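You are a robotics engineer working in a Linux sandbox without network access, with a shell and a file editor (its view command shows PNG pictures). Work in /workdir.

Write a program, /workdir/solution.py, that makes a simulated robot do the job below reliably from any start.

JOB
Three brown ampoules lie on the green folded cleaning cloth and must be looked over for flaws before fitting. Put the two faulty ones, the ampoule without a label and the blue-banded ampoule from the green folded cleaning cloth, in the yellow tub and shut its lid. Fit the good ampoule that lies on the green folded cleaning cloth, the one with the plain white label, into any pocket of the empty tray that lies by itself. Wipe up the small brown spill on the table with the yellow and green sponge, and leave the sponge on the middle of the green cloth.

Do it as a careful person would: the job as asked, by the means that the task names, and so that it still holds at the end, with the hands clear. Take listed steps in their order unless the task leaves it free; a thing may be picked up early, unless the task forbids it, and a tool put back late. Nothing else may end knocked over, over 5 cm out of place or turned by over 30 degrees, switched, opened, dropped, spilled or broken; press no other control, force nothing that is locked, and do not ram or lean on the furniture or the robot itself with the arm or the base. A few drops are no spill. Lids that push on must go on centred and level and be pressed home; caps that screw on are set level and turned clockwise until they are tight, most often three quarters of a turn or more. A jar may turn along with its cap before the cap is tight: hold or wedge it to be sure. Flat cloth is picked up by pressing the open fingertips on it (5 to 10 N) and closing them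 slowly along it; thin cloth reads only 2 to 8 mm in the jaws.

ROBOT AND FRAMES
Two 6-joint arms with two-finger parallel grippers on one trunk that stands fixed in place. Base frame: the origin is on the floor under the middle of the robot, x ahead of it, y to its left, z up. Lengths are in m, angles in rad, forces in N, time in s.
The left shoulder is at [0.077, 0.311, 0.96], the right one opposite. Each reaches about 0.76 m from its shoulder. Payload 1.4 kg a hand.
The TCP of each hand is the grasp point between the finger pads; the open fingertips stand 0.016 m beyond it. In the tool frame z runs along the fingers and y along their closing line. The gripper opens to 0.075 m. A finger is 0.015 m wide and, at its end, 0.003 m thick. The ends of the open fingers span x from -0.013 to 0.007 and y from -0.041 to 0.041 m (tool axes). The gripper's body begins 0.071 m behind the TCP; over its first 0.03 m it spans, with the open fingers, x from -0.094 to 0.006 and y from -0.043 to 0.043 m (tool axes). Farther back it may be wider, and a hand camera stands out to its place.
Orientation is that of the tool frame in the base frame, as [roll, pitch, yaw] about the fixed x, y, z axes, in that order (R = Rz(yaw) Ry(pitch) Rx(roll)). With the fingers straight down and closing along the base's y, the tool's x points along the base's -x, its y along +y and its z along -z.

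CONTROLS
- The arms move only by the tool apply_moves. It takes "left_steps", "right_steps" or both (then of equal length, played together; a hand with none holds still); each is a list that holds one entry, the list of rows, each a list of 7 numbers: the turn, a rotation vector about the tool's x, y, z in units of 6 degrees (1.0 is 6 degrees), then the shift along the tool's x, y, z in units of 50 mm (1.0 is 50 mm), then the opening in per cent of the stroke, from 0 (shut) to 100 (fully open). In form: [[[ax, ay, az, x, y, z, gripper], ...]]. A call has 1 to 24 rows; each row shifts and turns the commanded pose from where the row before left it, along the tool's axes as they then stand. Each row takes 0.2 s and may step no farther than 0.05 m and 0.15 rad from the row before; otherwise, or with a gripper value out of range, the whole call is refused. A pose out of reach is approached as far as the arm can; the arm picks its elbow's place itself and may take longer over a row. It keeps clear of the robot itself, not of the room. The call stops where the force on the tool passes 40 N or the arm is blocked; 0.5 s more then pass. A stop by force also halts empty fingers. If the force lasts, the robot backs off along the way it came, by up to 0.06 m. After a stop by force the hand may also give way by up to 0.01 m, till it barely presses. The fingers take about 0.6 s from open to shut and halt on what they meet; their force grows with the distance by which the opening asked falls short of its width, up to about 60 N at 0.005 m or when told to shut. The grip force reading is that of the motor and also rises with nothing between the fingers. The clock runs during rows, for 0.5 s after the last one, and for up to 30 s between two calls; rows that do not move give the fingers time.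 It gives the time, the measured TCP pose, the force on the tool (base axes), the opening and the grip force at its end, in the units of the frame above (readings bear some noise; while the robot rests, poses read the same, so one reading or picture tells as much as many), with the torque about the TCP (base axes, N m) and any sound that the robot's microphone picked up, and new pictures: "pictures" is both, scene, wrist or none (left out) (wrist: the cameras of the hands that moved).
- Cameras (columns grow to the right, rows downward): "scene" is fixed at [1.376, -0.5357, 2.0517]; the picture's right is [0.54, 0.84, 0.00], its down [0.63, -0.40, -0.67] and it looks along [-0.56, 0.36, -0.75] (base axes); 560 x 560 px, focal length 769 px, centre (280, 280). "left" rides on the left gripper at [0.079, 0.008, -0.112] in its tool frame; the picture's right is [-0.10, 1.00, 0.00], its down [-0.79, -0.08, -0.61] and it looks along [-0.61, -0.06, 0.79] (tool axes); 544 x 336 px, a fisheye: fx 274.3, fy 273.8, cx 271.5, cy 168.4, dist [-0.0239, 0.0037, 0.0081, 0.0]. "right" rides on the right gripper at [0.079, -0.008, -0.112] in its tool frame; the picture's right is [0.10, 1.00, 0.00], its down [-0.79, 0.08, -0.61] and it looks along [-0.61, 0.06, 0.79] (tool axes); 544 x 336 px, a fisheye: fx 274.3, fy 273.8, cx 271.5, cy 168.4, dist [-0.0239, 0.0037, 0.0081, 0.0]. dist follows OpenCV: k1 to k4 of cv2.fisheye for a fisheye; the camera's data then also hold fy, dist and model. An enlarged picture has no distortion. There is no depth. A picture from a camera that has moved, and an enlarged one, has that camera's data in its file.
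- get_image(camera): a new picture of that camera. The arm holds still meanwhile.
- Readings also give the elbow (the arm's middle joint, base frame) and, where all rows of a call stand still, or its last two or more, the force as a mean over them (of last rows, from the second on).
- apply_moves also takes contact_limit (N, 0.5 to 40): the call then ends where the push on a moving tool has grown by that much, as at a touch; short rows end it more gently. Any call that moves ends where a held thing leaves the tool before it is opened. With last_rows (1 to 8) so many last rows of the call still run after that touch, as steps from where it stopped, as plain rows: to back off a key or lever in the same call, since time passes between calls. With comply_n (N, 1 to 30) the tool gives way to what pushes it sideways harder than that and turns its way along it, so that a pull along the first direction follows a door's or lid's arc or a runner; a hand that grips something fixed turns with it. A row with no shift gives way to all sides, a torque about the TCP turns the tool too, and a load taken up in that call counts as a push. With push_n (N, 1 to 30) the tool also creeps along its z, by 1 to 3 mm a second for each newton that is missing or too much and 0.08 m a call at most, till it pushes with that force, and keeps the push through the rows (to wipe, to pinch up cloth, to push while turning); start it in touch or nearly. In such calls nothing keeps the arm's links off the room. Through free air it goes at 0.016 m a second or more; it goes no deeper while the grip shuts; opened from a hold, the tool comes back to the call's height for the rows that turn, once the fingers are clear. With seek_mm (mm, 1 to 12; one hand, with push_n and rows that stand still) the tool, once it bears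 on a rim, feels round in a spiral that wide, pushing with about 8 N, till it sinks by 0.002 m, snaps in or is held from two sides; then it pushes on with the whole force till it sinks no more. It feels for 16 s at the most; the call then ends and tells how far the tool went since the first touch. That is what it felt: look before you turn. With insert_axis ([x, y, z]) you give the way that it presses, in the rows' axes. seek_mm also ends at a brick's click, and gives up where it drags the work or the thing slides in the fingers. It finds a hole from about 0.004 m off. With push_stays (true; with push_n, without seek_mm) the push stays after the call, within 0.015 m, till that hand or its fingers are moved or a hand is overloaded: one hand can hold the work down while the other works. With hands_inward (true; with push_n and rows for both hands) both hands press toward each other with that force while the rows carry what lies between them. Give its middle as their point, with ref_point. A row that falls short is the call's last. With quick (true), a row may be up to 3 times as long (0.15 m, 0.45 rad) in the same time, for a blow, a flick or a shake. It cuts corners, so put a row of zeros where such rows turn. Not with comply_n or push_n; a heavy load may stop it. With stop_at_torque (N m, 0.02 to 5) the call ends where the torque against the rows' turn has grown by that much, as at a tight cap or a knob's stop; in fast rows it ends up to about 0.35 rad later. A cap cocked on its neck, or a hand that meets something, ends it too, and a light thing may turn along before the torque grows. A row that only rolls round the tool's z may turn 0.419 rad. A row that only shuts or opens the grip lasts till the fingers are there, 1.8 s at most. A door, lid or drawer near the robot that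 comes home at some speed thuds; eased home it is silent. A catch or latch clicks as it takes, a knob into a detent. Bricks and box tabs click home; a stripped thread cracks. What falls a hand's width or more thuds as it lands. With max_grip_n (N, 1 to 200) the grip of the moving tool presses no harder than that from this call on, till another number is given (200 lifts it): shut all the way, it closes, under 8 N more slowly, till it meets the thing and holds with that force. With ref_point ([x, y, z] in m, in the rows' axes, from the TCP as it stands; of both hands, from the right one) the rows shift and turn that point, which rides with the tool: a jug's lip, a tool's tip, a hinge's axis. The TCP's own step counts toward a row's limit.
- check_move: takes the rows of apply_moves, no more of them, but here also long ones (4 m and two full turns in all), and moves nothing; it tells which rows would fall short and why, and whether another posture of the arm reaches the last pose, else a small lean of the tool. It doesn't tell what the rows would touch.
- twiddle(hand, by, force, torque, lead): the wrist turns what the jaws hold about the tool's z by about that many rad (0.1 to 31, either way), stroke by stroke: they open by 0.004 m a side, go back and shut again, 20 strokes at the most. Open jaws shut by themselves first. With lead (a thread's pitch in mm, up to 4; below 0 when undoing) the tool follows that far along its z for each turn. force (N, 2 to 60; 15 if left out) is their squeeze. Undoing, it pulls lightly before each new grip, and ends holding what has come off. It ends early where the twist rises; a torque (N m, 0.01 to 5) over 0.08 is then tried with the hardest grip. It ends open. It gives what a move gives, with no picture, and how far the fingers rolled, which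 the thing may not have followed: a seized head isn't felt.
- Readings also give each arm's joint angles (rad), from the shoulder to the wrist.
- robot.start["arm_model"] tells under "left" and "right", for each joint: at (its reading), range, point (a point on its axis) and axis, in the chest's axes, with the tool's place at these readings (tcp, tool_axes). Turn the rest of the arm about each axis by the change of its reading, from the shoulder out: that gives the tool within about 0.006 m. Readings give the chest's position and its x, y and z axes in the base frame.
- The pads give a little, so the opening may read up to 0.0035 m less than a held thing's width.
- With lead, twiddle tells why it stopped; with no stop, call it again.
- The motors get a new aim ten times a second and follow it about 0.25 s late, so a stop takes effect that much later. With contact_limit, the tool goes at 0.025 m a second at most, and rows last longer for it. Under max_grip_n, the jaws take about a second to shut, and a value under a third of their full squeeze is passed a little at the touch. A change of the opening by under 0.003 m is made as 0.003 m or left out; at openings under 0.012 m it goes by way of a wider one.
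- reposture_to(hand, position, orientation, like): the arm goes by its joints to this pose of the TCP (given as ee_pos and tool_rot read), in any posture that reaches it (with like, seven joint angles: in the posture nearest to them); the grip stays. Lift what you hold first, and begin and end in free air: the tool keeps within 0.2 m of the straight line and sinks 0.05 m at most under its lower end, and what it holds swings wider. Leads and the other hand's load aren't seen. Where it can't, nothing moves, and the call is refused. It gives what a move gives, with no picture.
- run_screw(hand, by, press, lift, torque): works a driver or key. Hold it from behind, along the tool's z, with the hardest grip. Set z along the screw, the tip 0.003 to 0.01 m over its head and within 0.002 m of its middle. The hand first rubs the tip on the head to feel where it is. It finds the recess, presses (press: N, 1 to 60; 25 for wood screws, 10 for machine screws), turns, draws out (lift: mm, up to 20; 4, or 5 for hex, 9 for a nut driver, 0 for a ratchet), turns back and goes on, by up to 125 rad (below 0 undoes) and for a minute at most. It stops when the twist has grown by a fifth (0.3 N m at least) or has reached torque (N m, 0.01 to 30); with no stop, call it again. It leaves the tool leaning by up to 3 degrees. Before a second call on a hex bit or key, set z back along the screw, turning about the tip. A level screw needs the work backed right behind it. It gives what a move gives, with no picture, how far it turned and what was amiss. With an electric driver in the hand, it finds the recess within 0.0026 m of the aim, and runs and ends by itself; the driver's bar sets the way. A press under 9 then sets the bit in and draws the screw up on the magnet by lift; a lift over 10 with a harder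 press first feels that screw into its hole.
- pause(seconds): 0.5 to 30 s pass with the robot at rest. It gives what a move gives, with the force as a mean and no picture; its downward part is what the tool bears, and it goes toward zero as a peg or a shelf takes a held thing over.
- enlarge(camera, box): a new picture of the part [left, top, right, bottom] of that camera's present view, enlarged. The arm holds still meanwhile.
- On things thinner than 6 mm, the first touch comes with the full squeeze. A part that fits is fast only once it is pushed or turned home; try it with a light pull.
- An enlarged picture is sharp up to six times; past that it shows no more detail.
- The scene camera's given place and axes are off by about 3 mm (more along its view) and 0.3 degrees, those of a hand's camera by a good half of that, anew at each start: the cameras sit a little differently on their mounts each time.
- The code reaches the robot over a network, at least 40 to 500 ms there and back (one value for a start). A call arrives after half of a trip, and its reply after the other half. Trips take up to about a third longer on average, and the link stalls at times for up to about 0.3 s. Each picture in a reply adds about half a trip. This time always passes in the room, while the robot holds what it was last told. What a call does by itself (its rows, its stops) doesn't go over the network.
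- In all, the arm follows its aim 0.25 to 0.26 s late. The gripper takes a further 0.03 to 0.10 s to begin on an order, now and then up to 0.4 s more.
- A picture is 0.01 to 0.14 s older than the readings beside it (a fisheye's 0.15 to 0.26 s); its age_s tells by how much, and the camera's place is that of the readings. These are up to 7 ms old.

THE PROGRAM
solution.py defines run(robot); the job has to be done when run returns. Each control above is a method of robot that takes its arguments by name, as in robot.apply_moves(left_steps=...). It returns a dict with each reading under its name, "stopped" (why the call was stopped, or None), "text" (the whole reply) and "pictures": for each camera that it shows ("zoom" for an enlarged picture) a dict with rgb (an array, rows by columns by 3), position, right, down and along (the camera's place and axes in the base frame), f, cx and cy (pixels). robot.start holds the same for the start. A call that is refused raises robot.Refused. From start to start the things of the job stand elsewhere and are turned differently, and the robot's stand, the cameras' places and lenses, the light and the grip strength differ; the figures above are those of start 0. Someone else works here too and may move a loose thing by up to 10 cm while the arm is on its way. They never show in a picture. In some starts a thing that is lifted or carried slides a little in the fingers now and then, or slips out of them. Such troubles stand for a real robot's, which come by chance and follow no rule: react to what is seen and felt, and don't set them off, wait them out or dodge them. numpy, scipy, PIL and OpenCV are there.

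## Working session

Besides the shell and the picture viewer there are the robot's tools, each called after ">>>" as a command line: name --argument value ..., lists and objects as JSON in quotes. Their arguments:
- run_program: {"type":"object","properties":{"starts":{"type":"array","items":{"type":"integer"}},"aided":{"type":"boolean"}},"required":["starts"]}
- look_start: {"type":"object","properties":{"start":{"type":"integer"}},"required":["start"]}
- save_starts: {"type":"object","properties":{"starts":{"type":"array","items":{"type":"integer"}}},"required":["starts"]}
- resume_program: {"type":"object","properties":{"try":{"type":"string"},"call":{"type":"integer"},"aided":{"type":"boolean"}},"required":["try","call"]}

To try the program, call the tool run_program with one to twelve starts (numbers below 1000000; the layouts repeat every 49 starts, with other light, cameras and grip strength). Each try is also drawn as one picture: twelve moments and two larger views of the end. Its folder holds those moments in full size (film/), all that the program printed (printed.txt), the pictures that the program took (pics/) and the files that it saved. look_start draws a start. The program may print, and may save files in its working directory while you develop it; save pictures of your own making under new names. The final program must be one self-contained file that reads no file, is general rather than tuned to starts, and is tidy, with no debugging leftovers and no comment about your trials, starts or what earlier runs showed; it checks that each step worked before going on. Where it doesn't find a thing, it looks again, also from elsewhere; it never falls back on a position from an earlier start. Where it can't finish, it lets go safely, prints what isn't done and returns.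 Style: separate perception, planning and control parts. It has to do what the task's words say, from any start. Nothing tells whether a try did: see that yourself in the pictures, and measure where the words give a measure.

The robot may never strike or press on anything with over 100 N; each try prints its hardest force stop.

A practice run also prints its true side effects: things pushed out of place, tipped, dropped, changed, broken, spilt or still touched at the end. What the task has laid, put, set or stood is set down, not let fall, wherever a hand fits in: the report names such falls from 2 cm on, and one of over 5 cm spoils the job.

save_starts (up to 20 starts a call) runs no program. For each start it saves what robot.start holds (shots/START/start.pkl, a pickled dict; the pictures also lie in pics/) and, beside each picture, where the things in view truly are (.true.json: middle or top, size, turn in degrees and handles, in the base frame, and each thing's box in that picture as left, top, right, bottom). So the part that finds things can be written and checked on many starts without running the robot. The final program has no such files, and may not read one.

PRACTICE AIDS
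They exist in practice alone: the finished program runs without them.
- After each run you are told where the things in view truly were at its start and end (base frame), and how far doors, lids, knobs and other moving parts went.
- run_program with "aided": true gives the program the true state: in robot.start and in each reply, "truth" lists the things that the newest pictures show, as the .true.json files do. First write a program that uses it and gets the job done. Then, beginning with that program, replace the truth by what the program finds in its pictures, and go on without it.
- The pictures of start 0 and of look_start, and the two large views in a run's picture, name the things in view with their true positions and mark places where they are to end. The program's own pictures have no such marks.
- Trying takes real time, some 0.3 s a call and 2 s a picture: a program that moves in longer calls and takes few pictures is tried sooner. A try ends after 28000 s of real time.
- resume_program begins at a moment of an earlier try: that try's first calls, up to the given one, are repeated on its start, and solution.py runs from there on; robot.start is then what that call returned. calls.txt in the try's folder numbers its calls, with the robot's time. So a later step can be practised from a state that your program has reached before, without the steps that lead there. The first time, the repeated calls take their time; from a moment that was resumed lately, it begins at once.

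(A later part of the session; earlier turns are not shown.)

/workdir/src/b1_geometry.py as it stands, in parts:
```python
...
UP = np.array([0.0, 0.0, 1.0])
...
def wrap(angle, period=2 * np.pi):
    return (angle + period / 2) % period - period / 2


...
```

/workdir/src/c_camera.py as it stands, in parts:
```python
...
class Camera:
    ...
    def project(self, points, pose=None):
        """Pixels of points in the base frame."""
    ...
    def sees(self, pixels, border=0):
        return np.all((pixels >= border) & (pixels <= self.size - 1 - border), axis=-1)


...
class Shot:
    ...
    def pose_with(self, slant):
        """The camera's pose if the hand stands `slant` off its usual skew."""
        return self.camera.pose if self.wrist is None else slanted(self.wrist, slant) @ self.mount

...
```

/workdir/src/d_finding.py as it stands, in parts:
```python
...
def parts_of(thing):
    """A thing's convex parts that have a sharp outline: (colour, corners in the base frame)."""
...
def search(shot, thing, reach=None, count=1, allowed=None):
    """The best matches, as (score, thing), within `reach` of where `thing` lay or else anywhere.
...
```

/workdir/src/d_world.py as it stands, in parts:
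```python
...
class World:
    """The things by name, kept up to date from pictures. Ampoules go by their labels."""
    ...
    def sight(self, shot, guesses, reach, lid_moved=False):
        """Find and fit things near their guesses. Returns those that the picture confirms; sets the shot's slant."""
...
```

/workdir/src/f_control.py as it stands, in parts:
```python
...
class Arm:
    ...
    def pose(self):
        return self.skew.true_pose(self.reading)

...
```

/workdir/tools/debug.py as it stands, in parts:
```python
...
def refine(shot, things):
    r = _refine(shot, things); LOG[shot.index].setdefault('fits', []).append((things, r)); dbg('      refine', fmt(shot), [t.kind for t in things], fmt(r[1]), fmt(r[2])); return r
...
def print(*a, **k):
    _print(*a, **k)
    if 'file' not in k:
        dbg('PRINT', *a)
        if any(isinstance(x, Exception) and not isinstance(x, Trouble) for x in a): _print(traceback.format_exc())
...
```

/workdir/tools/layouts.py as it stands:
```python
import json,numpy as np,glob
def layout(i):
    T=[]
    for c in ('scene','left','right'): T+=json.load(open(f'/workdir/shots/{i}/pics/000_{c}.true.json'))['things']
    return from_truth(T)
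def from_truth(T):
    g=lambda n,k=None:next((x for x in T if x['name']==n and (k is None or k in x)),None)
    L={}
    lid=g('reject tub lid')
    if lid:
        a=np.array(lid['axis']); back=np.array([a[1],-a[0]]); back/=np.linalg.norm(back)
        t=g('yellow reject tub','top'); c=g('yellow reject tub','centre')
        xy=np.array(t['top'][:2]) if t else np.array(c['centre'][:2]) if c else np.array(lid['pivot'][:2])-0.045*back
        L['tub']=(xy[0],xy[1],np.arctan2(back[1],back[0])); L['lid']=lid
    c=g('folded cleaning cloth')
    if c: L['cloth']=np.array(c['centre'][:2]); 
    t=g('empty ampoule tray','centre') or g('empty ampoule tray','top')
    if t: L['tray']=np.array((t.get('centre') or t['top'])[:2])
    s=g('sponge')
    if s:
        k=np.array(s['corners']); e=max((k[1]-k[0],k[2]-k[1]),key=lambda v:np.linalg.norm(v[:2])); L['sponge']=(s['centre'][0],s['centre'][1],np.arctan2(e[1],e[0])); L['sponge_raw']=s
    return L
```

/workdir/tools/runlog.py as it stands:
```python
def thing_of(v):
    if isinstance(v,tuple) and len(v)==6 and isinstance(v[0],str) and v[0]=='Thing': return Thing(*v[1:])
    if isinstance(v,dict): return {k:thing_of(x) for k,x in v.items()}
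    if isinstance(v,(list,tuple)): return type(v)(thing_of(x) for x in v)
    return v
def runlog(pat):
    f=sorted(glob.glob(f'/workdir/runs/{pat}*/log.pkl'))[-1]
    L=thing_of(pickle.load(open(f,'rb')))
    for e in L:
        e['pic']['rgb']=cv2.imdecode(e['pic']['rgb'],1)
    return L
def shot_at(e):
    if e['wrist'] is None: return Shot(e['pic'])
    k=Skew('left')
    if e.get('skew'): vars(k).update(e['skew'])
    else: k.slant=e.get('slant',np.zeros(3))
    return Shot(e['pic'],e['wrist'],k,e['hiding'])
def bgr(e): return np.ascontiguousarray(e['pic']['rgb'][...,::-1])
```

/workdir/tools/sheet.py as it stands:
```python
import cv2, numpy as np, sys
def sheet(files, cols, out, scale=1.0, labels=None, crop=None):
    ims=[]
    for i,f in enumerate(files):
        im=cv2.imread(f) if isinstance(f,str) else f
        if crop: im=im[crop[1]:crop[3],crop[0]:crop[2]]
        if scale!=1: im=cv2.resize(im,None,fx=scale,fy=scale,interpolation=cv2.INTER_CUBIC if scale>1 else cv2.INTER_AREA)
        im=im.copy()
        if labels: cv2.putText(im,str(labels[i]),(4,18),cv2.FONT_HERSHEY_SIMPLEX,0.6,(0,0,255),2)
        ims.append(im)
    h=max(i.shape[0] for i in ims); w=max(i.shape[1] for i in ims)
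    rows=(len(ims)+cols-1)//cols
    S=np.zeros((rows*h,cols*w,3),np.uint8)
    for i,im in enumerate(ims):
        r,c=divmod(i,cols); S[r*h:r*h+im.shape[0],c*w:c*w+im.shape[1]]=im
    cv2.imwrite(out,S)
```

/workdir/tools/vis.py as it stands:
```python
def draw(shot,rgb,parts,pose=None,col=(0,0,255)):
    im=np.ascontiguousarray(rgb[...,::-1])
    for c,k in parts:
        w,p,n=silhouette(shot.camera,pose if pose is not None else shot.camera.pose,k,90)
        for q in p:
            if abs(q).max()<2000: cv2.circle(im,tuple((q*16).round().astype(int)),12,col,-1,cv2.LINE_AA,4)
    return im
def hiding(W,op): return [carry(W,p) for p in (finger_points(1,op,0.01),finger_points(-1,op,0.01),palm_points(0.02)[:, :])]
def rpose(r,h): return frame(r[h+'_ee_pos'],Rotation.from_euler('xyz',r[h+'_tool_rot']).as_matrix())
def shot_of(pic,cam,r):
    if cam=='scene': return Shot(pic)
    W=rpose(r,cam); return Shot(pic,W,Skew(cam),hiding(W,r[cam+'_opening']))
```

>>> run_program --starts '[188,157,181,205,218,234]'

```text
start 188: the program ran to its end; ended at 1172 s after 815 calls; force stops 0; side effects: none; picture: runs/027_start188/film.png
truly, at the start (base frame, m): unlabelled ampoule middle [0.446, 0.22, 0.745], turned -90.0 degrees; yellow reject tub top [0.602, -0.079, 0.723], turned 57.0 degrees; blue-banded ampoule middle [0.446, 0.17, 0.745], turned -90.0 degrees; reject tub lid middle [0.543, -0.041, 0.856], turned to 120.2 degrees (shut 0.0, open 125.0); ampoule middle [0.446, 0.115, 0.745], turned -90.0 degrees; empty ampoule tray top [0.39, -0.03, 0.721], turned -90.0 degrees; sponge middle [0.616, -0.293, 0.736]; folded cleaning cloth middle [0.44, 0.17, 0.73], turned -90.0 degrees; empty ampoule tray middle [0.39, -0.03, 0.723], turned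 -90.0 degrees; yellow reject tub middle [0.603, -0.08, 0.767], turned 57.0 degrees
truly, at the end (base frame, m): unlabelled ampoule middle [0.606, -0.069, 0.728], turned 142.0 degrees; yellow reject tub top [0.602, -0.081, 0.723], turned 58.0 degrees; blue-banded ampoule middle [0.446, 0.152, 0.755], turned -78.0 degrees; reject tub lid middle [0.543, -0.045, 0.856], turned to 119.2 degrees (shut 0.0, open 125.0); ampoule middle [0.452, 0.104, 0.745], turned -82.0 degrees; empty ampoule tray top [0.39, -0.03, 0.721], turned -90.0 degrees; sponge middle [0.474, 0.154, 0.772]; folded cleaning cloth middle [0.445, 0.174, 0.73], turned -90.0 degrees; long carton flap middle [0.596, 0.628, 0.874], turned to 128.0 degrees (shut 0.0, open 170.0); carton side panel middle [0.605, -0.432, 0.73], turned to 1.2 degrees (shut 86.0, open 0.0); carton front panel middle [0.637, -0.44, 0.738], turned to 1.2 degrees (shut 86.0, open 0.0); carton end flap middle [0.617, -0.521, 0.721], turned to 90.0 degrees (shut 0.0, open 92.0)
truly, parts that move: reject tub lid turns from 0 (shut) to 125 (open) degrees: 120.2 at the start, 119.2 to 124.5 on the way, 119.2 at the end; long carton flap turns from 0 (shut) to 170 (open) degrees: 128 at the start, 128 to 128 on the way, 128 at the end; short carton flap turns from 0 (shut) to 170 (open) degrees: 3.9 at the start, 3.9 to 3.9 on the way, 3.9 at the end; carton side panel turns from 86 (shut) to 0 (open) degrees: 1.2 at the start, 1.2 to 86 on the way, 1.2 at the end; carton side panel turns from 86 (shut) to 0 (open) degrees: 1.2 at the start, 1.2 to 1.2 on the way, 1.2 at the end; carton end flap turns from 0 (shut) to 92 (open) degrees: 0 at the start, 0 to 90 on the way, 90 at the end; carton front panel turns from 86 (shut) to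 0 (open) degrees: 1.2 at the start, 1.2 to 86 on the way, 1.2 at the end; carton side panel turns from 86 (shut) to 0 (open) degrees: 1.2 at the start, 1.2 to 1.2 on the way, 1.2 at the end
done: find the things
done: put the ampoule without a label in the tub
  trouble: the grip missed the ampoule
  trouble: no grasp on the ampoule is within reach
  trouble: no arm can take it there
  trouble: no arm can take it there
  trouble: no arm can take it there
NOT DONE: put the blue-banded ampoule in the tub (no arm can take it there)
NOT DONE: shut the tub's lid (an earlier step is not done)
  trouble: no grasp on the ampoule is within reach
  trouble: no grasp on the ampoule is within reach
  trouble: no grasp on the ampoule is within reach
  trouble: no grasp on the ampoule is within reach
  trouble: no arm can take it there
NOT DONE: fit the good ampoule into the tray (no arm can take it there)
done: wipe up the spill
  trouble: no arm can take it there
  trouble: no arm can take it there
  trouble: no arm can take it there
  trouble: no arm can take it there
  trouble: the sponge lies off the middle of the cloth
NOT DONE: leave the sponge on the middle of the cloth (the sponge lies off the middle of the cloth)
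done: clear the hands

start 157: the program ran to its end; ended at 475 s after 301 calls; force stops 0; side effects: none; picture: runs/027_start157/film.png
truly, at the start (base frame, m): unlabelled ampoule middle [0.446, 0.17, 0.745], turned -90.0 degrees; yellow reject tub top [0.591, -0.125, 0.723], turned 43.0 degrees; blue-banded ampoule middle [0.446, 0.12, 0.745], turned -90.0 degrees; reject tub lid middle [0.543, -0.074, 0.856], turned to 120.2 degrees (shut 0.0, open 125.0); ampoule middle [0.446, 0.065, 0.745], turned -90.0 degrees; empty ampoule tray top [0.39, -0.08, 0.721], turned -90.0 degrees; sponge middle [0.549, -0.3, 0.736]; folded cleaning cloth middle [0.44, 0.12, 0.73], turned -90.0 degrees; empty ampoule tray middle [0.39, -0.08, 0.723], turned -90.0 degrees; long carton flap middle [0.596, 0.578, 0.874], turned to 128.0 degrees (shut 0.0, open 170.0); yellow reject tub middle [0.591, -0.126, 0.767], turned 43.0 degrees; short carton flap middle [0.464, 0.741, 0.824], turned to 3.9 degrees (shut 0.0, open 170.0)
truly, at the end (base frame, m): yellow reject tub top [0.591, -0.125, 0.723], turned 44.0 degrees; reject tub lid middle [0.593, -0.128, 0.817], turned to -0.0 degrees (shut 0.0, open 125.0); ampoule middle [0.392, -0.089, 0.726], turned 89.0 degrees; empty ampoule tray top [0.392, -0.083, 0.721], turned -90.0 degrees; sponge middle [0.461, 0.122, 0.756]; folded cleaning cloth middle [0.452, 0.125, 0.73], turned -93.0 degrees; carton side panel middle [0.605, -0.482, 0.73], turned to 1.2 degrees (shut 86.0, open 0.0); carton front panel middle [0.637, -0.49, 0.738], turned to 1.2 degrees (shut 86.0, open 0.0)
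truly, parts that move: reject tub lid turns from 0 (shut) to 125 (open) degrees: 120.2 at the start, -0 to 120.2 on the way, -0 at the end; long carton flap turns from 0 (shut) to 170 (open) degrees: 128 at the start, 128 to 128 on the way, 128 at the end; short carton flap turns from 0 (shut) to 170 (open) degrees: 3.9 at the start, 3.9 to 3.9 on the way, 3.9 at the end; carton side panel turns from 86 (shut) to 0 (open) degrees: 1.2 at the start, 1.2 to 86 on the way, 1.2 at the end; carton front panel turns from 86 (shut) to 0 (open) degrees: 86 at the start, 1.2 to 86 on the way, 1.2 at the end; carton end flap turns from 0 (shut) to 92 (open) degrees: 90 at the start, 0 to 90 on the way, 0 at the end; carton side panel turns from 86 (shut) to 0 (open) degrees: 86 at the start, 86 to 86 on the way, 86 at the end; carton end flap turns from 0 (shut) to 92 (open) degrees: 90 at the start, 90 to 90 on the way, 90 at the end
done: find the things
  trouble: the grip missed the ampoule
  trouble: the grip missed the ampoule
done: put the ampoule without a label in the tub
  trouble: the grip missed the ampoule
done: put the blue-banded ampoule in the tub
done: shut the tub's lid
done: fit the good ampoule into the tray
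done: wipe up the spill
done: leave the sponge on the middle of the cloth
done: clear the hands

start 181: the program ran to its end; ended at 419 s after 211 calls; force stops 0; side effects: sponge was laid on the spill, not wiped over it; picture: runs/027_start181/film.png
truly, at the start (base frame, m): unlabelled ampoule middle [0.396, 0.17, 0.745], turned -90.0 degrees; yellow reject tub top [0.529, -0.071, 0.723], turned 68.0 degrees; blue-banded ampoule middle [0.396, 0.12, 0.745], turned -90.0 degrees; reject tub lid middle [0.464, -0.044, 0.856], turned to 120.2 degrees (shut 0.0, open 125.0); ampoule middle [0.396, 0.065, 0.745], turned -90.0 degrees; empty ampoule tray top [0.34, -0.08, 0.721], turned -90.0 degrees; sponge middle [0.462, -0.236, 0.736]; folded cleaning cloth middle [0.39, 0.12, 0.73], turned -90.0 degrees; empty ampoule tray middle [0.34, -0.08, 0.723], turned -90.0 degrees; long carton flap middle [0.546, 0.578, 0.874], turned to 128.0 degrees (shut 0.0, open 170.0); yellow reject tub middle [0.53, -0.071, 0.767], turned 68.0 degrees; short carton flap middle [0.414, 0.741, 0.824], turned to 3.9 degrees (shut 0.0, open 170.0); ampoule middle [0.508, 0.728, 0.784], turned 27.0 degrees
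truly, at the end (base frame, m): yellow reject tub top [0.529, -0.071, 0.723], turned 67.0 degrees; reject tub lid middle [0.532, -0.072, 0.817], turned to -0.0 degrees (shut 0.0, open 125.0); ampoule middle [0.34, -0.086, 0.726], turned -90.0 degrees; empty ampoule tray top [0.339, -0.079, 0.721], turned -90.0 degrees; sponge middle [0.397, 0.128, 0.756]; folded cleaning cloth middle [0.391, 0.118, 0.73], turned -91.0 degrees; carton side panel middle [0.555, -0.482, 0.73], turned to 1.2 degrees (shut 86.0, open 0.0); carton front panel middle [0.587, -0.49, 0.738], turned to 1.2 degrees (shut 86.0, open 0.0); carton end flap middle [0.567, -0.571, 0.721], turned to 90.0 degrees (shut 0.0, open 92.0); carton end flap middle [0.605, -0.418, 0.729], turned to 0.0 degrees (shut 0.0, open 92.0)
truly, parts that move: reject tub lid turns from 0 (shut) to 125 (open) degrees: 120.2 at the start, -0 to 120.2 on the way, -0 at the end; long carton flap turns from 0 (shut) to 170 (open) degrees: 128 at the start, 128 to 128 on the way, 128 at the end; short carton flap turns from 0 (shut) to 170 (open) degrees: 3.9 at the start, 3.9 to 3.9 on the way, 3.9 at the end; carton side panel turns from 86 (shut) to 0 (open) degrees: 1.2 at the start, 1.2 to 86 on the way, 1.2 at the end; carton front panel turns from 86 (shut) to 0 (open) degrees: 1.2 at the start, 1.2 to 86 on the way, 1.2 at the end; carton end flap turns from 0 (shut) to 92 (open) degrees: 90 at the start, 0 to 90 on the way, 90 at the end; carton side panel turns from 86 (shut) to 0 (open) degrees: 86 at the start, 86 to 86 on the way, 86 at the end; carton side panel turns from 86 (shut) to 0 (open) degrees: 1.2 at the start, 1.2 to 1.2 on the way, 1.2 at the end
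done: find the things
done: put the ampoule without a label in the tub
done: put the blue-banded ampoule in the tub
done: shut the tub's lid
done: fit the good ampoule into the tray
done: wipe up the spill
done: leave the sponge on the middle of the cloth
done: clear the hands

start 205: the program ran to its end; ended at 647 s after 462 calls; force stops 0; side effects: none; picture: runs/027_start205/film.png
truly, at the start (base frame, m): unlabelled ampoule middle [0.396, 0.22, 0.745], turned -90.0 degrees; blue-banded ampoule middle [0.396, 0.17, 0.745], turned -90.0 degrees; reject tub lid middle [0.644, -0.071, 0.856], turned to 120.2 degrees (shut 0.0, open 125.0); ampoule middle [0.396, 0.115, 0.745], turned -90.0 degrees; empty ampoule tray top [0.34, -0.03, 0.721], turned -90.0 degrees; sponge middle [0.592, -0.223, 0.736]; folded cleaning cloth middle [0.39, 0.17, 0.73], turned -90.0 degrees; empty ampoule tray middle [0.34, -0.03, 0.723], turned -90.0 degrees; yellow reject tub middle [0.573, -0.065, 0.767], turned -95.0 degrees
truly, at the end (base frame, m): unlabelled ampoule middle [0.411, -0.002, 0.725], turned -61.0 degrees; yellow reject tub top [0.574, -0.065, 0.723], turned -95.0 degrees; reject tub lid middle [0.644, -0.071, 0.856], turned to 120.2 degrees (shut 0.0, open 125.0); ampoule middle [0.338, -0.034, 0.726], turned 90.0 degrees; empty ampoule tray top [0.338, -0.028, 0.721], turned -91.0 degrees; sponge middle [0.396, 0.176, 0.756]; folded cleaning cloth middle [0.39, 0.167, 0.73], turned -90.0 degrees; long carton flap middle [0.546, 0.628, 0.874], turned to 128.0 degrees (shut 0.0, open 170.0); short carton flap middle [0.414, 0.791, 0.824], turned to 3.9 degrees (shut 0.0, open 170.0); carton side panel middle [0.555, -0.432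, 0.73], turned to 1.2 degrees (shut 86.0, open 0.0); carton front panel middle [0.587, -0.44, 0.738], turned to 1.2 degrees (shut 86.0, open 0.0)
truly, parts that move: reject tub lid turns from 0 (shut) to 125 (open) degrees: 120.2 at the start, 120.2 to 120.2 on the way, 120.2 at the end; long carton flap turns from 0 (shut) to 170 (open) degrees: 128 at the start, 128 to 128 on the way, 128 at the end; short carton flap turns from 0 (shut) to 170 (open) degrees: 3.9 at the start, 3.9 to 3.9 on the way, 3.9 at the end; carton side panel turns from 86 (shut) to 0 (open) degrees: 1.2 at the start, 1.2 to 86 on the way, 1.2 at the end; carton end flap turns from 0 (shut) to 92 (open) degrees: 90 at the start, 0 to 90 on the way, 90 at the end; carton front panel turns from 86 (shut) to 0 (open) degrees: 1.2 at the start, 1.2 to 86 on the way, 1.2 at the end; carton side panel turns from 86 (shut) to 0 (open) degrees: 86 at the start, 86 to 86 on the way, 86 at the end; carton end flap turns from 0 (shut) to 92 (open) degrees: 90 at the start, 90 to 90 on the way, 90 at the end
done: find the things
  trouble: the tub was not found
  trouble: the tub was not found
  trouble: the tub was not found
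  trouble: the tub was not found
  trouble: the tub was not found
NOT DONE: put the ampoule without a label in the tub (the tub was not found)
  trouble: the tub was not found
  trouble: the tub was not found
  trouble: the tub was not found
done: put the blue-banded ampoule in the tub
NOT DONE: shut the tub's lid (an earlier step is not done)
done: fit the good ampoule into the tray
done: wipe up the spill
done: leave the sponge on the middle of the cloth
done: clear the hands

start 218: the program ran to its end; ended at 577 s after 462 calls; force stops 0; side effects: none; picture: runs/027_start218/film.png
truly, at the start (base frame, m): unlabelled ampoule middle [0.446, 0.17, 0.745], turned -90.0 degrees; blue-banded ampoule middle [0.446, 0.12, 0.745], turned -90.0 degrees; reject tub lid middle [0.604, -0.155, 0.856], turned to 120.2 degrees (shut 0.0, open 125.0); ampoule middle [0.446, 0.065, 0.745], turned -90.0 degrees; empty ampoule tray top [0.39, -0.08, 0.721], turned -90.0 degrees; sponge middle [0.538, -0.294, 0.736]; folded cleaning cloth middle [0.44, 0.12, 0.73], turned -90.0 degrees; empty ampoule tray middle [0.39, -0.08, 0.723], turned -90.0 degrees; yellow reject tub middle [0.535, -0.139, 0.767], turned -103.0 degrees; long carton flap middle [0.596, 0.578, 0.874], turned to 128.0 degrees (shut 0.0, open 170.0); short carton flap middle [0.464, 0.741, 0.824], turned to 3.9 degrees (shut 0.0, open 170.0)
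truly, at the end (base frame, m): unlabelled ampoule middle [0.464, -0.005, 0.725], turned 134.0 degrees; blue-banded ampoule middle [0.358, 0.222, 0.725], turned 119.0 degrees; reject tub lid middle [0.604, -0.155, 0.856], turned to 120.2 degrees (shut 0.0, open 125.0); ampoule middle [0.388, -0.079, 0.726], turned -91.0 degrees; empty ampoule tray top [0.387, -0.072, 0.721], turned -92.0 degrees; sponge middle [0.45, 0.123, 0.756]; folded cleaning cloth middle [0.443, 0.117, 0.73], turned -90.0 degrees; carton side panel middle [0.605, -0.482, 0.73], turned to 1.2 degrees (shut 86.0, open 0.0)
truly, parts that move: reject tub lid turns from 0 (shut) to 125 (open) degrees: 120.2 at the start, 120.2 to 120.2 on the way, 120.2 at the end; long carton flap turns from 0 (shut) to 170 (open) degrees: 128 at the start, 128 to 128 on the way, 128 at the end; short carton flap turns from 0 (shut) to 170 (open) degrees: 3.9 at the start, 3.9 to 3.9 on the way, 3.9 at the end; carton side panel turns from 86 (shut) to 0 (open) degrees: 1.2 at the start, 1.2 to 86 on the way, 1.2 at the end; carton front panel turns from 86 (shut) to 0 (open) degrees: 86 at the start, 1.2 to 86 on the way, 1.2 at the end; carton end flap turns from 0 (shut) to 92 (open) degrees: 90 at the start, 90 to 90 on the way, 90 at the end; carton end flap turns from 0 (shut) to 92 (open) degrees: 90 at the start, 90 to 90 on the way, 90 at the end; carton end flap turns from 0 (shut) to 92 (open) degrees: 90 at the start, 0 to 90 on the way, 90 at the end
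done: find the things
  trouble: the tub was not found
  trouble: the tub was not found
  trouble: the tub was not found
  trouble: the tub was not found
  trouble: the tub was not found
NOT DONE: put the ampoule without a label in the tub (the tub was not found)
  trouble: the tub was not found
  trouble: the tub was not found
  trouble: the tub was not found
  trouble: the tub was not found
  trouble: the tub was not found
NOT DONE: put the blue-banded ampoule in the tub (the tub was not found)
NOT DONE: shut the tub's lid (an earlier step is not done)
done: fit the good ampoule into the tray
done: wipe up the spill
done: leave the sponge on the middle of the cloth
done: clear the hands

start 234: the program ran to its end; ended at 742 s after 418 calls; force stops 0; side effects: none; picture: runs/027_start234/film.png
truly, at the start (base frame, m): unlabelled ampoule middle [0.446, 0.17, 0.745], turned -90.0 degrees; yellow reject tub top [0.566, -0.16, 0.723], turned 6.0 degrees; blue-banded ampoule middle [0.446, 0.12, 0.745], turned -90.0 degrees; reject tub lid middle [0.559, -0.09, 0.856], turned to 120.2 degrees (shut 0.0, open 125.0); ampoule middle [0.446, 0.065, 0.745], turned -90.0 degrees; empty ampoule tray top [0.39, -0.08, 0.721], turned -90.0 degrees; sponge middle [0.526, -0.368, 0.736]; folded cleaning cloth middle [0.44, 0.12, 0.73], turned -90.0 degrees; empty ampoule tray middle [0.39, -0.08, 0.723], turned -90.0 degrees; long carton flap middle [0.596, 0.578, 0.874], turned to 128.0 degrees (shut 0.0, open 170.0); yellow reject tub middle [0.566, -0.161, 0.767], turned 6.0 degrees; short carton flap middle [0.464, 0.741, 0.824], turned to 3.9 degrees (shut 0.0, open 170.0)
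truly, at the end (base frame, m): yellow reject tub top [0.566, -0.161, 0.723], turned 5.0 degrees; reject tub lid middle [0.566, -0.164, 0.817], turned to -0.0 degrees (shut 0.0, open 125.0); ampoule middle [0.39, -0.083, 0.726], turned 89.0 degrees; empty ampoule tray top [0.389, -0.076, 0.721], turned -91.0 degrees; sponge middle [0.444, 0.125, 0.756]; folded cleaning cloth middle [0.441, 0.117, 0.73], turned -91.0 degrees; long carton flap middle [0.596, 0.578, 0.874], turned to 128.0 degrees (shut 0.0, open 170.0); short carton flap middle [0.464, 0.741, 0.824], turned to 3.9 degrees (shut 0.0, open 170.0); carton side panel middle [0.605, -0.482, 0.73], turned to 1.2 degrees (shut 86.0, open 0.0)
truly, parts that move: reject tub lid turns from 0 (shut) to 125 (open) degrees: 120.2 at the start, -0 to 120.2 on the way, -0 at the end; long carton flap turns from 0 (shut) to 170 (open) degrees: 128 at the start, 128 to 128 on the way, 128 at the end; short carton flap turns from 0 (shut) to 170 (open) degrees: 3.9 at the start, 3.9 to 3.9 on the way, 3.9 at the end; carton side panel turns from 86 (shut) to 0 (open) degrees: 1.2 at the start, 1.2 to 86 on the way, 1.2 at the end; carton front panel turns from 86 (shut) to 0 (open) degrees: 86 at the start, 1.2 to 86 on the way, 86 at the end; carton end flap turns from 0 (shut) to 92 (open) degrees: 90 at the start, 90 to 90 on the way, 90 at the end; carton end flap turns from 0 (shut) to 92 (open) degrees: 90 at the start, 90 to 90 on the way, 90 at the end; carton end flap turns from 0 (shut) to 92 (open) degrees: 90 at the start, 0 to 90 on the way, 90 at the end
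done: find the things
done: put the ampoule without a label in the tub
done: put the blue-banded ampoule in the tub
done: shut the tub's lid
done: fit the good ampoule into the tray
done: wipe up the spill
  trouble: the sponge was not found
  trouble: the sponge was not found
  trouble: the sponge was not found
  trouble: the sponge was not found
  trouble: the sponge was not found
NOT DONE: leave the sponge on the middle of the cloth (the sponge was not found)
done: clear the hands
```

```bash
cd /workdir && awk '{n=substr($0,2,index($0,"]")-2)+0} n<=45' runs/027_start205/debug.txt | sed 's/  */ /g' | grep -v " go " | cut -c1-140 | head -70; awk '{n=substr($0,2,index($0,"]")-2)+0} n<=45' runs/027_start218/debug.txt | sed 's/  */ /g' | grep  "tub" | cut -c1-140 | head -24
```

```text
[ 0] > take_stock 
[ 1] sight #0 -> {cloth[395, 156, 720] y0} 
[ 1] refine #0 ['tub'] (0.441) [0.0, 0.0, 0.0]
[ 1] sight #0 -> {tub[572, -63, 720] y-4 lid119} 
[ 1] refine #0 ['tray'] (0.982) [0.0, 0.0, 0.0]
[ 1] sight #0 -> {tray[338, -30, 720] y1} 
[ 1] refine #0 ['sponge'] (0.773) [0.0, 0.0, 0.0]
[ 1] sight #0 -> {sponge[591, -223, 720] y-10} 
[ 1] sight #0 -> {spill[338, -201, 720] y0} 
[ 3] > inspect R tray
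[ 6] refine #1 ['tub', 'tray'] (0.449, 0.991) [58.8, -92.0, 3.9]
[ 6] sight #1 -> {tray[347, -44, 720] y-0} 
[ 7] refine #2 ['tray'] (1) [57.2, -94.0, 3.7]
[ 7] sight #2 -> {tray[346, -44, 720] y-0} 
[ 9] refine #3 ['tray'] (0.964) [0.0, 0.0, 0.0]
[ 9] sight #3 -> {tray[337, -30, 720] y0} 
[ 9] > inspect L tray
[ 12] refine #4 ['tray'] (1) [-24.6, -36.0, 1.8]
[ 12] sight #4 -> {tray[345, -27, 720] y-2} 
[ 13] refine #5 ['tray'] (1) [-23.6, -32.9, 2.1]
[ 13] sight #5 -> {tray[345, -27, 720] y-2} 
[ 13] > inspect R tray
[ 17] refine #6 ['tub', 'tray'] (0.478, 1) [48.8, -102.9, 1.6]
[ 17] sight #6 -> {tray[347, -44, 720] y-0} 
[ 18] refine #7 ['tray'] (0.991) [48.3, -99.9, 1.7]
[ 18] sight #7 -> {tray[347, -44, 720] y-0} 
[ 18] learn -> None left[-2.7, -8.8, 2.1][11.1, -38.9, 38.3]
[ 18] learn -> None right[3.2, 16.4, 1.7][-33.7, -105.8, 10.7]
[ 18] sight #3 -> {cloth[396, 157, 720] y0} 
[ 18] refine #3 ['tub'] (0.441) [0.0, 0.0, 0.0]
[ 18] sight #3 -> {tub[572, -63, 720] y-4 lid118} 
[ 18] refine #3 ['tray'] (0.964) [0.0, 0.0, 0.0]
[ 18] sight #3 -> {tray[337, -30, 720] y0} 
[ 18] refine #3 ['sponge'] (0.773) [0.0, 0.0, 0.0]
[ 18] sight #3 -> {sponge[591, -223, 720] y-10} 
[ 18] > inspect R tub
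[ 21] refine #8 ['tub', 'sponge'] (0.605, 0.491) [14.2, -0.6, 5.7]
[ 21] sight #8 -> {tub[578, -57, 720] y-3 lid119, sponge[596, -214, 720] y-11} 
[ 21] PRINT done: find the things
[ 21] > discard bare
[ 21] > find_ampoule bare
[ 25] refine #9 ['tray'] (1) [-7.3, -1.6, 3.5]
[ 25] sight #9 -> {cloth[385, 160, 720] y0, tray[337, -40, 720] y0} 
[ 26] refine #10 ['ampoule', 'ampoule', 'ampoule'] (0.778, 0.781, 0.935) [0.2, 0.0, 0.2]
[ 26] observe_ampoules #10 bare -> True {ampoule[393, 165, 745] y-1, ampoule[392, 108, 745] y1, ampoule[393, 215, 745] y0}
[ 26] > pick L bare
[ 27] grip L 0.032 -> None 0.0319 tip[367, 167, 816] t6
[ 30] refine #11 ['ampoule'] (0.891) [-0.1, 0.7, 0.3]
[ 30] observe_ampoules #11 bare -> True {ampoule[393, 165, 745] y-1, ampoule[392, 108, 745] y1, ampoule[393, 214, 745] y1}
[ 39] lower L tip[384, 214, 754] t6 0.033 -> True tip[382, 214, 742] t5 F[-1.1, -0.5, 9.8]
[ 40] grip L 0 15 -> None 0.0098 tip[383, 217, 742] t6
[ 44] refine #12 ['tub'] (0.38) [-4.3, -4.5, 2.1]
[ 44] tub_is_below L -> False 
[ 44] > inspect L tub
[ 1] refine #0 ['tub'] (0.706) [0.0, 0.0, 0.0]
[ 1] sight #0 -> {tub[542, -140, 720] y-14 lid118} 
[ 17] refine #3 ['tub'] (0.706) [0.0, 0.0, 0.0]
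[ 17] sight #3 -> {tub[542, -140, 720] y-14 lid118} 
[ 17] > inspect R tub
[ 20] refine #8 ['tub', 'sponge'] (0.547, 1) [25.1, 17.6, 1.1]
[ 20] sight #8 -> {tub[537, -140, 720] y-14 lid119, sponge[539, -295, 720] y10} 
[ 44] refine #12 ['tub'] (0.365) [0.7, 5.5, -6.4]
[ 44] tub_is_below L -> False 
[ 44] > inspect L tub
```

```bash
cd /workdir && cat > /tmp/g.py <<'E'
exec(open('/workdir/tools/lib.py').read())
rows=[]
for r,idx in (('027_start205',[8,12,13]),('027_start218',[13])):
  L=runlog(r)
  for i in idx:
    e=L[i]; s=shot_at(e); im=bgr(e)
    for things,(fitted,q,sl) in e.get('fits',[])[:1]:
        im=draw(s,im[...,::-1],[p for t in fitted for p in parts_of(t)],s.pose_with(sl)); print(r,i,q,fitted[0].position,sl)
    u=[u for u in e.get('uses',[]) if u[0]=='sight']
    if u: print('   search',search(s,u[0][1][1]['tub'],0.12)[0])
    col=np.dstack([s.colours['white'],s.colours['mustard'],0.3*s.clear])
    rows.append([im,(255*col).astype(np.uint8)])
sheet([o[k] for k in range(2) for o in rows],4,'/tmp/v.png',0.8,['']*8)
E
python3 /tmp/g.py
```

```text
027_start205 8 [np.float64(0.6046605293440737), np.float64(0.4909090909090909)] [ 0.578  -0.0565  0.72  ] [ 0.0142 -0.0006  0.0057]
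   search (np.float64(0.8395646214485168), Thing(kind='tub', position=array([ 0.5719, -0.0572,  0.72  ]), yaw=np.float64(-0.07702260140055536), lid=np.float64(2.0688030635910595), ground='table'))
027_start205 12 [np.float64(0.38035236396074934)] [ 0.5715 -0.0622  0.72  ] [-0.0043 -0.0045  0.0021]
027_start205 13 [np.float64(0.13745303795828476)] [ 0.6015 -0.0738  0.72  ] [-0.002  -0.0022  0.0003]
   search (np.float64(0.708068230532976), Thing(kind='tub', position=array([ 0.608 , -0.0805,  0.72  ]), yaw=np.float64(0.8605111653649479), lid=np.float64(2.0750805975954436), ground='table'))
027_start218 13 [np.float64(0.13289473684210526)] [ 0.5791 -0.1763  0.72  ] [-0.0006 -0.001   0.0002]
   search (np.float64(0.6485886217654245), Thing(kind='tub', position=array([ 0.5793, -0.1817,  0.72  ]), yaw=np.float64(0.9388877638864318), lid=np.float64(2.071501157040293), ground='table'))
```

View /tmp/v.png

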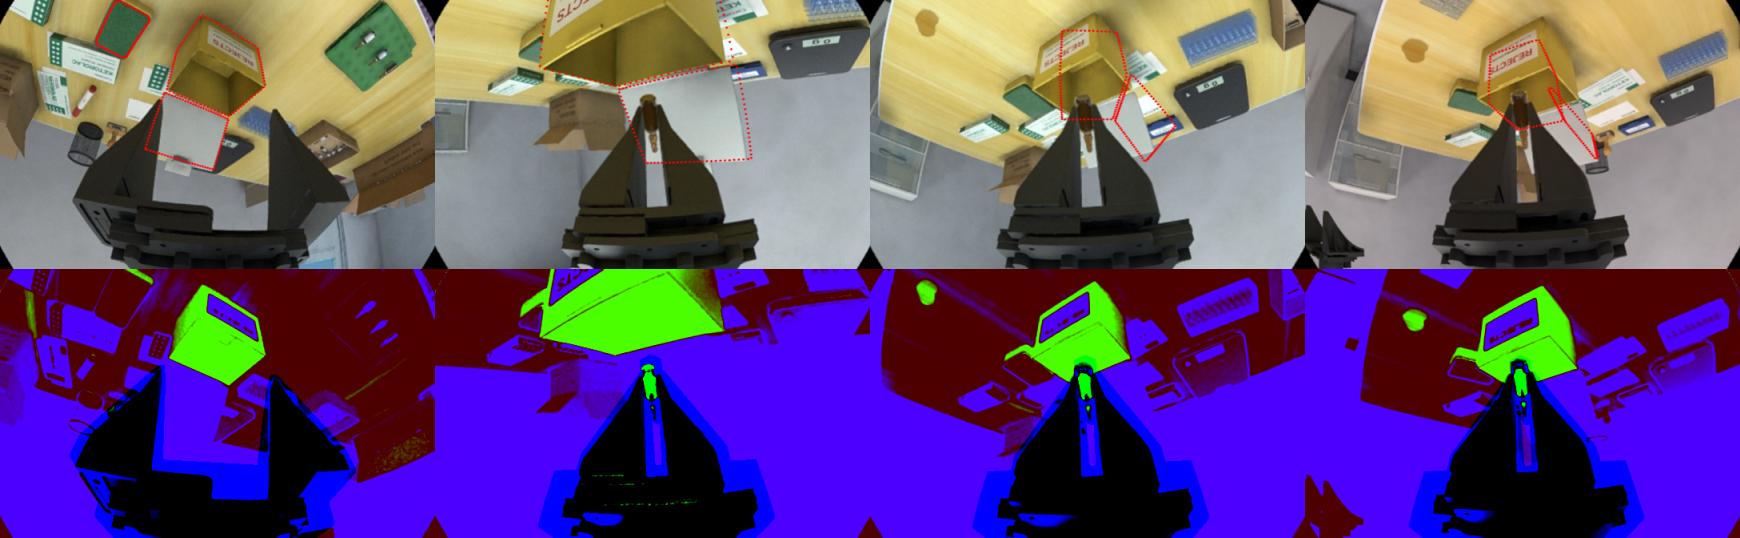

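```bash
cd /workdir && cat > /tmp/tub.py <<'E'
exec(open('/workdir/tools/lib.py').read())
import os,re,collections
cases=[]
if not os.path.exists('/tmp/tubcases.pkl'):
    for d in sorted(glob.glob('/workdir/runs/02[0-7]_*/log.pkl')):
        r=d.split('/')[-2]; n=int(r.split('start')[1]); L=pickle.load(open(d,'rb')); k=0
        for i,e in enumerate(L):
            if e['wrist'] is None: continue
            u=[u for u in e.get('uses',[]) if u[0]=='sight' and 'tub' in u[1][1]]
            below=not e.get('uses') and e.get('fits') and e['fits'][0][0][0][1]=='tub'
            if below or u and e['tag'] in('inspect','survey') and u[0][1][2]:
                k+=1
                if k<=12: cases.append((r,n,i,below,e))
    pickle.dump(cases,open('/tmp/tubcases.pkl','wb'))
cases=pickle.load(open('/tmp/tubcases.pkl','rb'))
tot=collections.Counter()
for r,n,i,below,e in cases:
    if len(sys.argv)>1 and not re.search(sys.argv[1],r): continue
    e=thing_of(e); e['pic']['rgb']=cv2.imdecode(e['pic']['rgb'],1); s=shot_at(e); T=layout(n%49)['tub']
    if below:
        g=e['fits'][0][0][0]; (t,),(q,),_=refine(s,[g]); t=t if q>=0.4 else None
    else:
        things,guesses,reach,*lm=[u for u in e['uses'] if u[0]=='sight'][0][1]; w=World(); w.things.update(things); g=guesses['tub']
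        if np.linalg.norm(g.position+0.09*UP-s.camera.pose[:3,3])>0.42 or not s.camera.sees(s.camera.project(g.position+0.09*UP),70): continue
        t=w.sight(s,{'tub':g},reach,*lm).get('tub'); q=0
    res='miss' if t is None else 'ok' if np.linalg.norm(t.position[:2]-T[:2])<0.03 and abs(wrap(t.yaw-T[2]))<0.2 else 'WRONG'
    tot[bool(below),res]+=1
    if res!='ok': print(r,i,'below' if below else '',res,round(q,2),f'lid{np.degrees(g.lid):.0f}',t and ((t.position[:2]-T[:2]).round(3),round(wrap(t.yaw-T[2]),2)))
print(tot)
E
time python3 /tmp/tub.py
```

```text
020_start58 6  miss 0 lid119 None
020_start58 8  miss 0 lid119 None
020_start58 11 below miss 0.34 lid120 None
020_start58 12  miss 0 lid120 None
020_start58 14  miss 0 lid120 None
020_start58 20 below miss 0.35 lid120 None
020_start58 21  miss 0 lid120 None
020_start58 23  miss 0 lid120 None
020_start91 14  miss 0 lid60 None
020_start93 15  miss 0 lid0 None
020_start98 19  miss 0 lid0 None
020_start98 43  miss 0 lid-0 None
021_start111 1  miss 0 lid118 None
021_start98 3  miss 0 lid119 None
022_start166 25 below miss 0.35 lid122 None
022_start55 1  miss 0 lid118 None
022_start91 1  miss 0 lid120 None
022_start93 1  miss 0 lid120 None
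022_start93 2  miss 0 lid120 None
022_start93 17  miss 0 lid0 None
022_start98 3  miss 0 lid119 None
022_start98 4  miss 0 lid119 None
022_start98 14  miss 0 lid119 None
022_start98 23  miss 0 lid0 None
023_start157 1  miss 0 lid119 None
023_start158 2  miss 0 lid119 None
023_start165 3  miss 0 lid119 None
023_start165 4  miss 0 lid119 None
023_start172 3  miss 0 lid121 None
023_start172 9 below miss 0.14 lid118 None
023_start172 11 below miss 0.22 lid118 None
023_start172 16 below miss 0.16 lid118 None
023_start172 18 below miss 0.13 lid117 None
023_start181 88  miss 0 lid121 None
023_start181 98  miss 0 lid121 None
023_start181 147  miss 0 lid121 None
023_start181 170  miss 0 lid121 None
023_start181 186  miss 0 lid120 None
023_start188 51  miss 0 lid122 None
025_start188 33  miss 0 lid120 None
025_start188 63  miss 0 lid121 None
025_start188 72  miss 0 lid121 None
026_start157 1  miss 0 lid119 None
026_start157 11  miss 0 lid122 None
026_start157 26  miss 0 lid122 None
026_start188 6  miss 0 lid121 None
026_start188 11  miss 0 lid121 None
026_start188 33  miss 0 lid123 None
027_start157 1  miss 0 lid119 None
027_start157 34  miss 0 lid0 None
027_start181 22  miss 0 lid0 None
027_start188 21 below miss 0.33 lid121 None
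027_start188 23 below miss 0.38 lid124 None
027_start205 1  miss 0 lid119 None
027_start205 4  miss 0 lid119 None
027_start205 6  miss 0 lid119 None
027_start205 12 below miss 0.38 lid119 None
027_start205 13  miss 0 lid119 None
027_start205 15  miss 0 lid119 None
027_start205 17  miss 0 lid119 None
027_start205 19  miss 0 lid118 None
027_start205 21  miss 0 lid118 None
027_start205 22 below miss 0.39 lid118 None
027_start205 23  miss 0 lid118 None
027_start218 1  miss 0 lid118 None
027_start218 4  miss 0 lid118 None
027_start218 6  miss 0 lid118 None
027_start218 12 below miss 0.37 lid119 None
027_start218 13  miss 0 lid119 None
027_start218 15  miss 0 lid119 None
027_start218 17  miss 0 lid119 None
027_start218 19  miss 0 lid118 None
027_start218 21  miss 0 lid118 None
027_start218 22 below miss 0.36 lid118 None
027_start218 23  miss 0 lid118 None
027_start234 1  miss 0 lid118 None
027_start234 6  miss 0 lid118 None
027_start234 12 below miss 0.06 lid120 None
027_start234 14 below miss 0.06 lid118 None
Counter({(False, 'ok'): 98, (False, 'miss'): 64, (True, 'ok'): 28, (True, 'miss'): 15})
real	1m34.834s
user	1m33.762s
sys	0m0.483s
```

```bash
cd /workdir && cat > /tmp/g.py <<'E'
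exec(open('/workdir/tools/lib.py').read())
cases={(r,i):(n,b,e) for r,n,i,b,e in pickle.load(open('/tmp/tubcases.pkl','rb'))}
ims=[];lab=[]
for key in eval(sys.argv[1]):
    n,below,e=cases[key]; e=thing_of(e); e['pic']['rgb']=cv2.imdecode(e['pic']['rgb'],1); s=shot_at(e)
    g=e['fits'][0][0][0] if below else [u for u in e['uses'] if u[0]=='sight'][0][1][1]['tub']
    keep=[]; fo=fit_outline
    def fit_outline(*a,**k):
        r=fo(*a,**k); keep.append(r[1]); return r
    (t,),(q,),sl=refine(s,[g]); fit_outline=fo
    m=search(s,g,0.12)[0]
    ims.append(draw(s,e['pic']['rgb'],parts_of(t),s.pose_with(sl))); lab.append(f"{key[0][4:]}#{key[1]} {keep[0].round(2)} s{m[0]:.2f} d{np.linalg.norm(m[1].position-g.position)*1000:.0f} {m[1].yaw-g.yaw:.1f}")
sheet(ims,4,'/tmp/v.png',0.8,lab)
E
python3 /tmp/g.py "[('020_start58',6),('020_start58',11),('020_start91',14),('020_start93',15),('022_start166',25),('023_start172',9),('027_start234',12),('027_start188',21),('027_start157',34),('027_start181',22),('027_start205',15),('027_start218',1)]"
```

```text
(no output)
```

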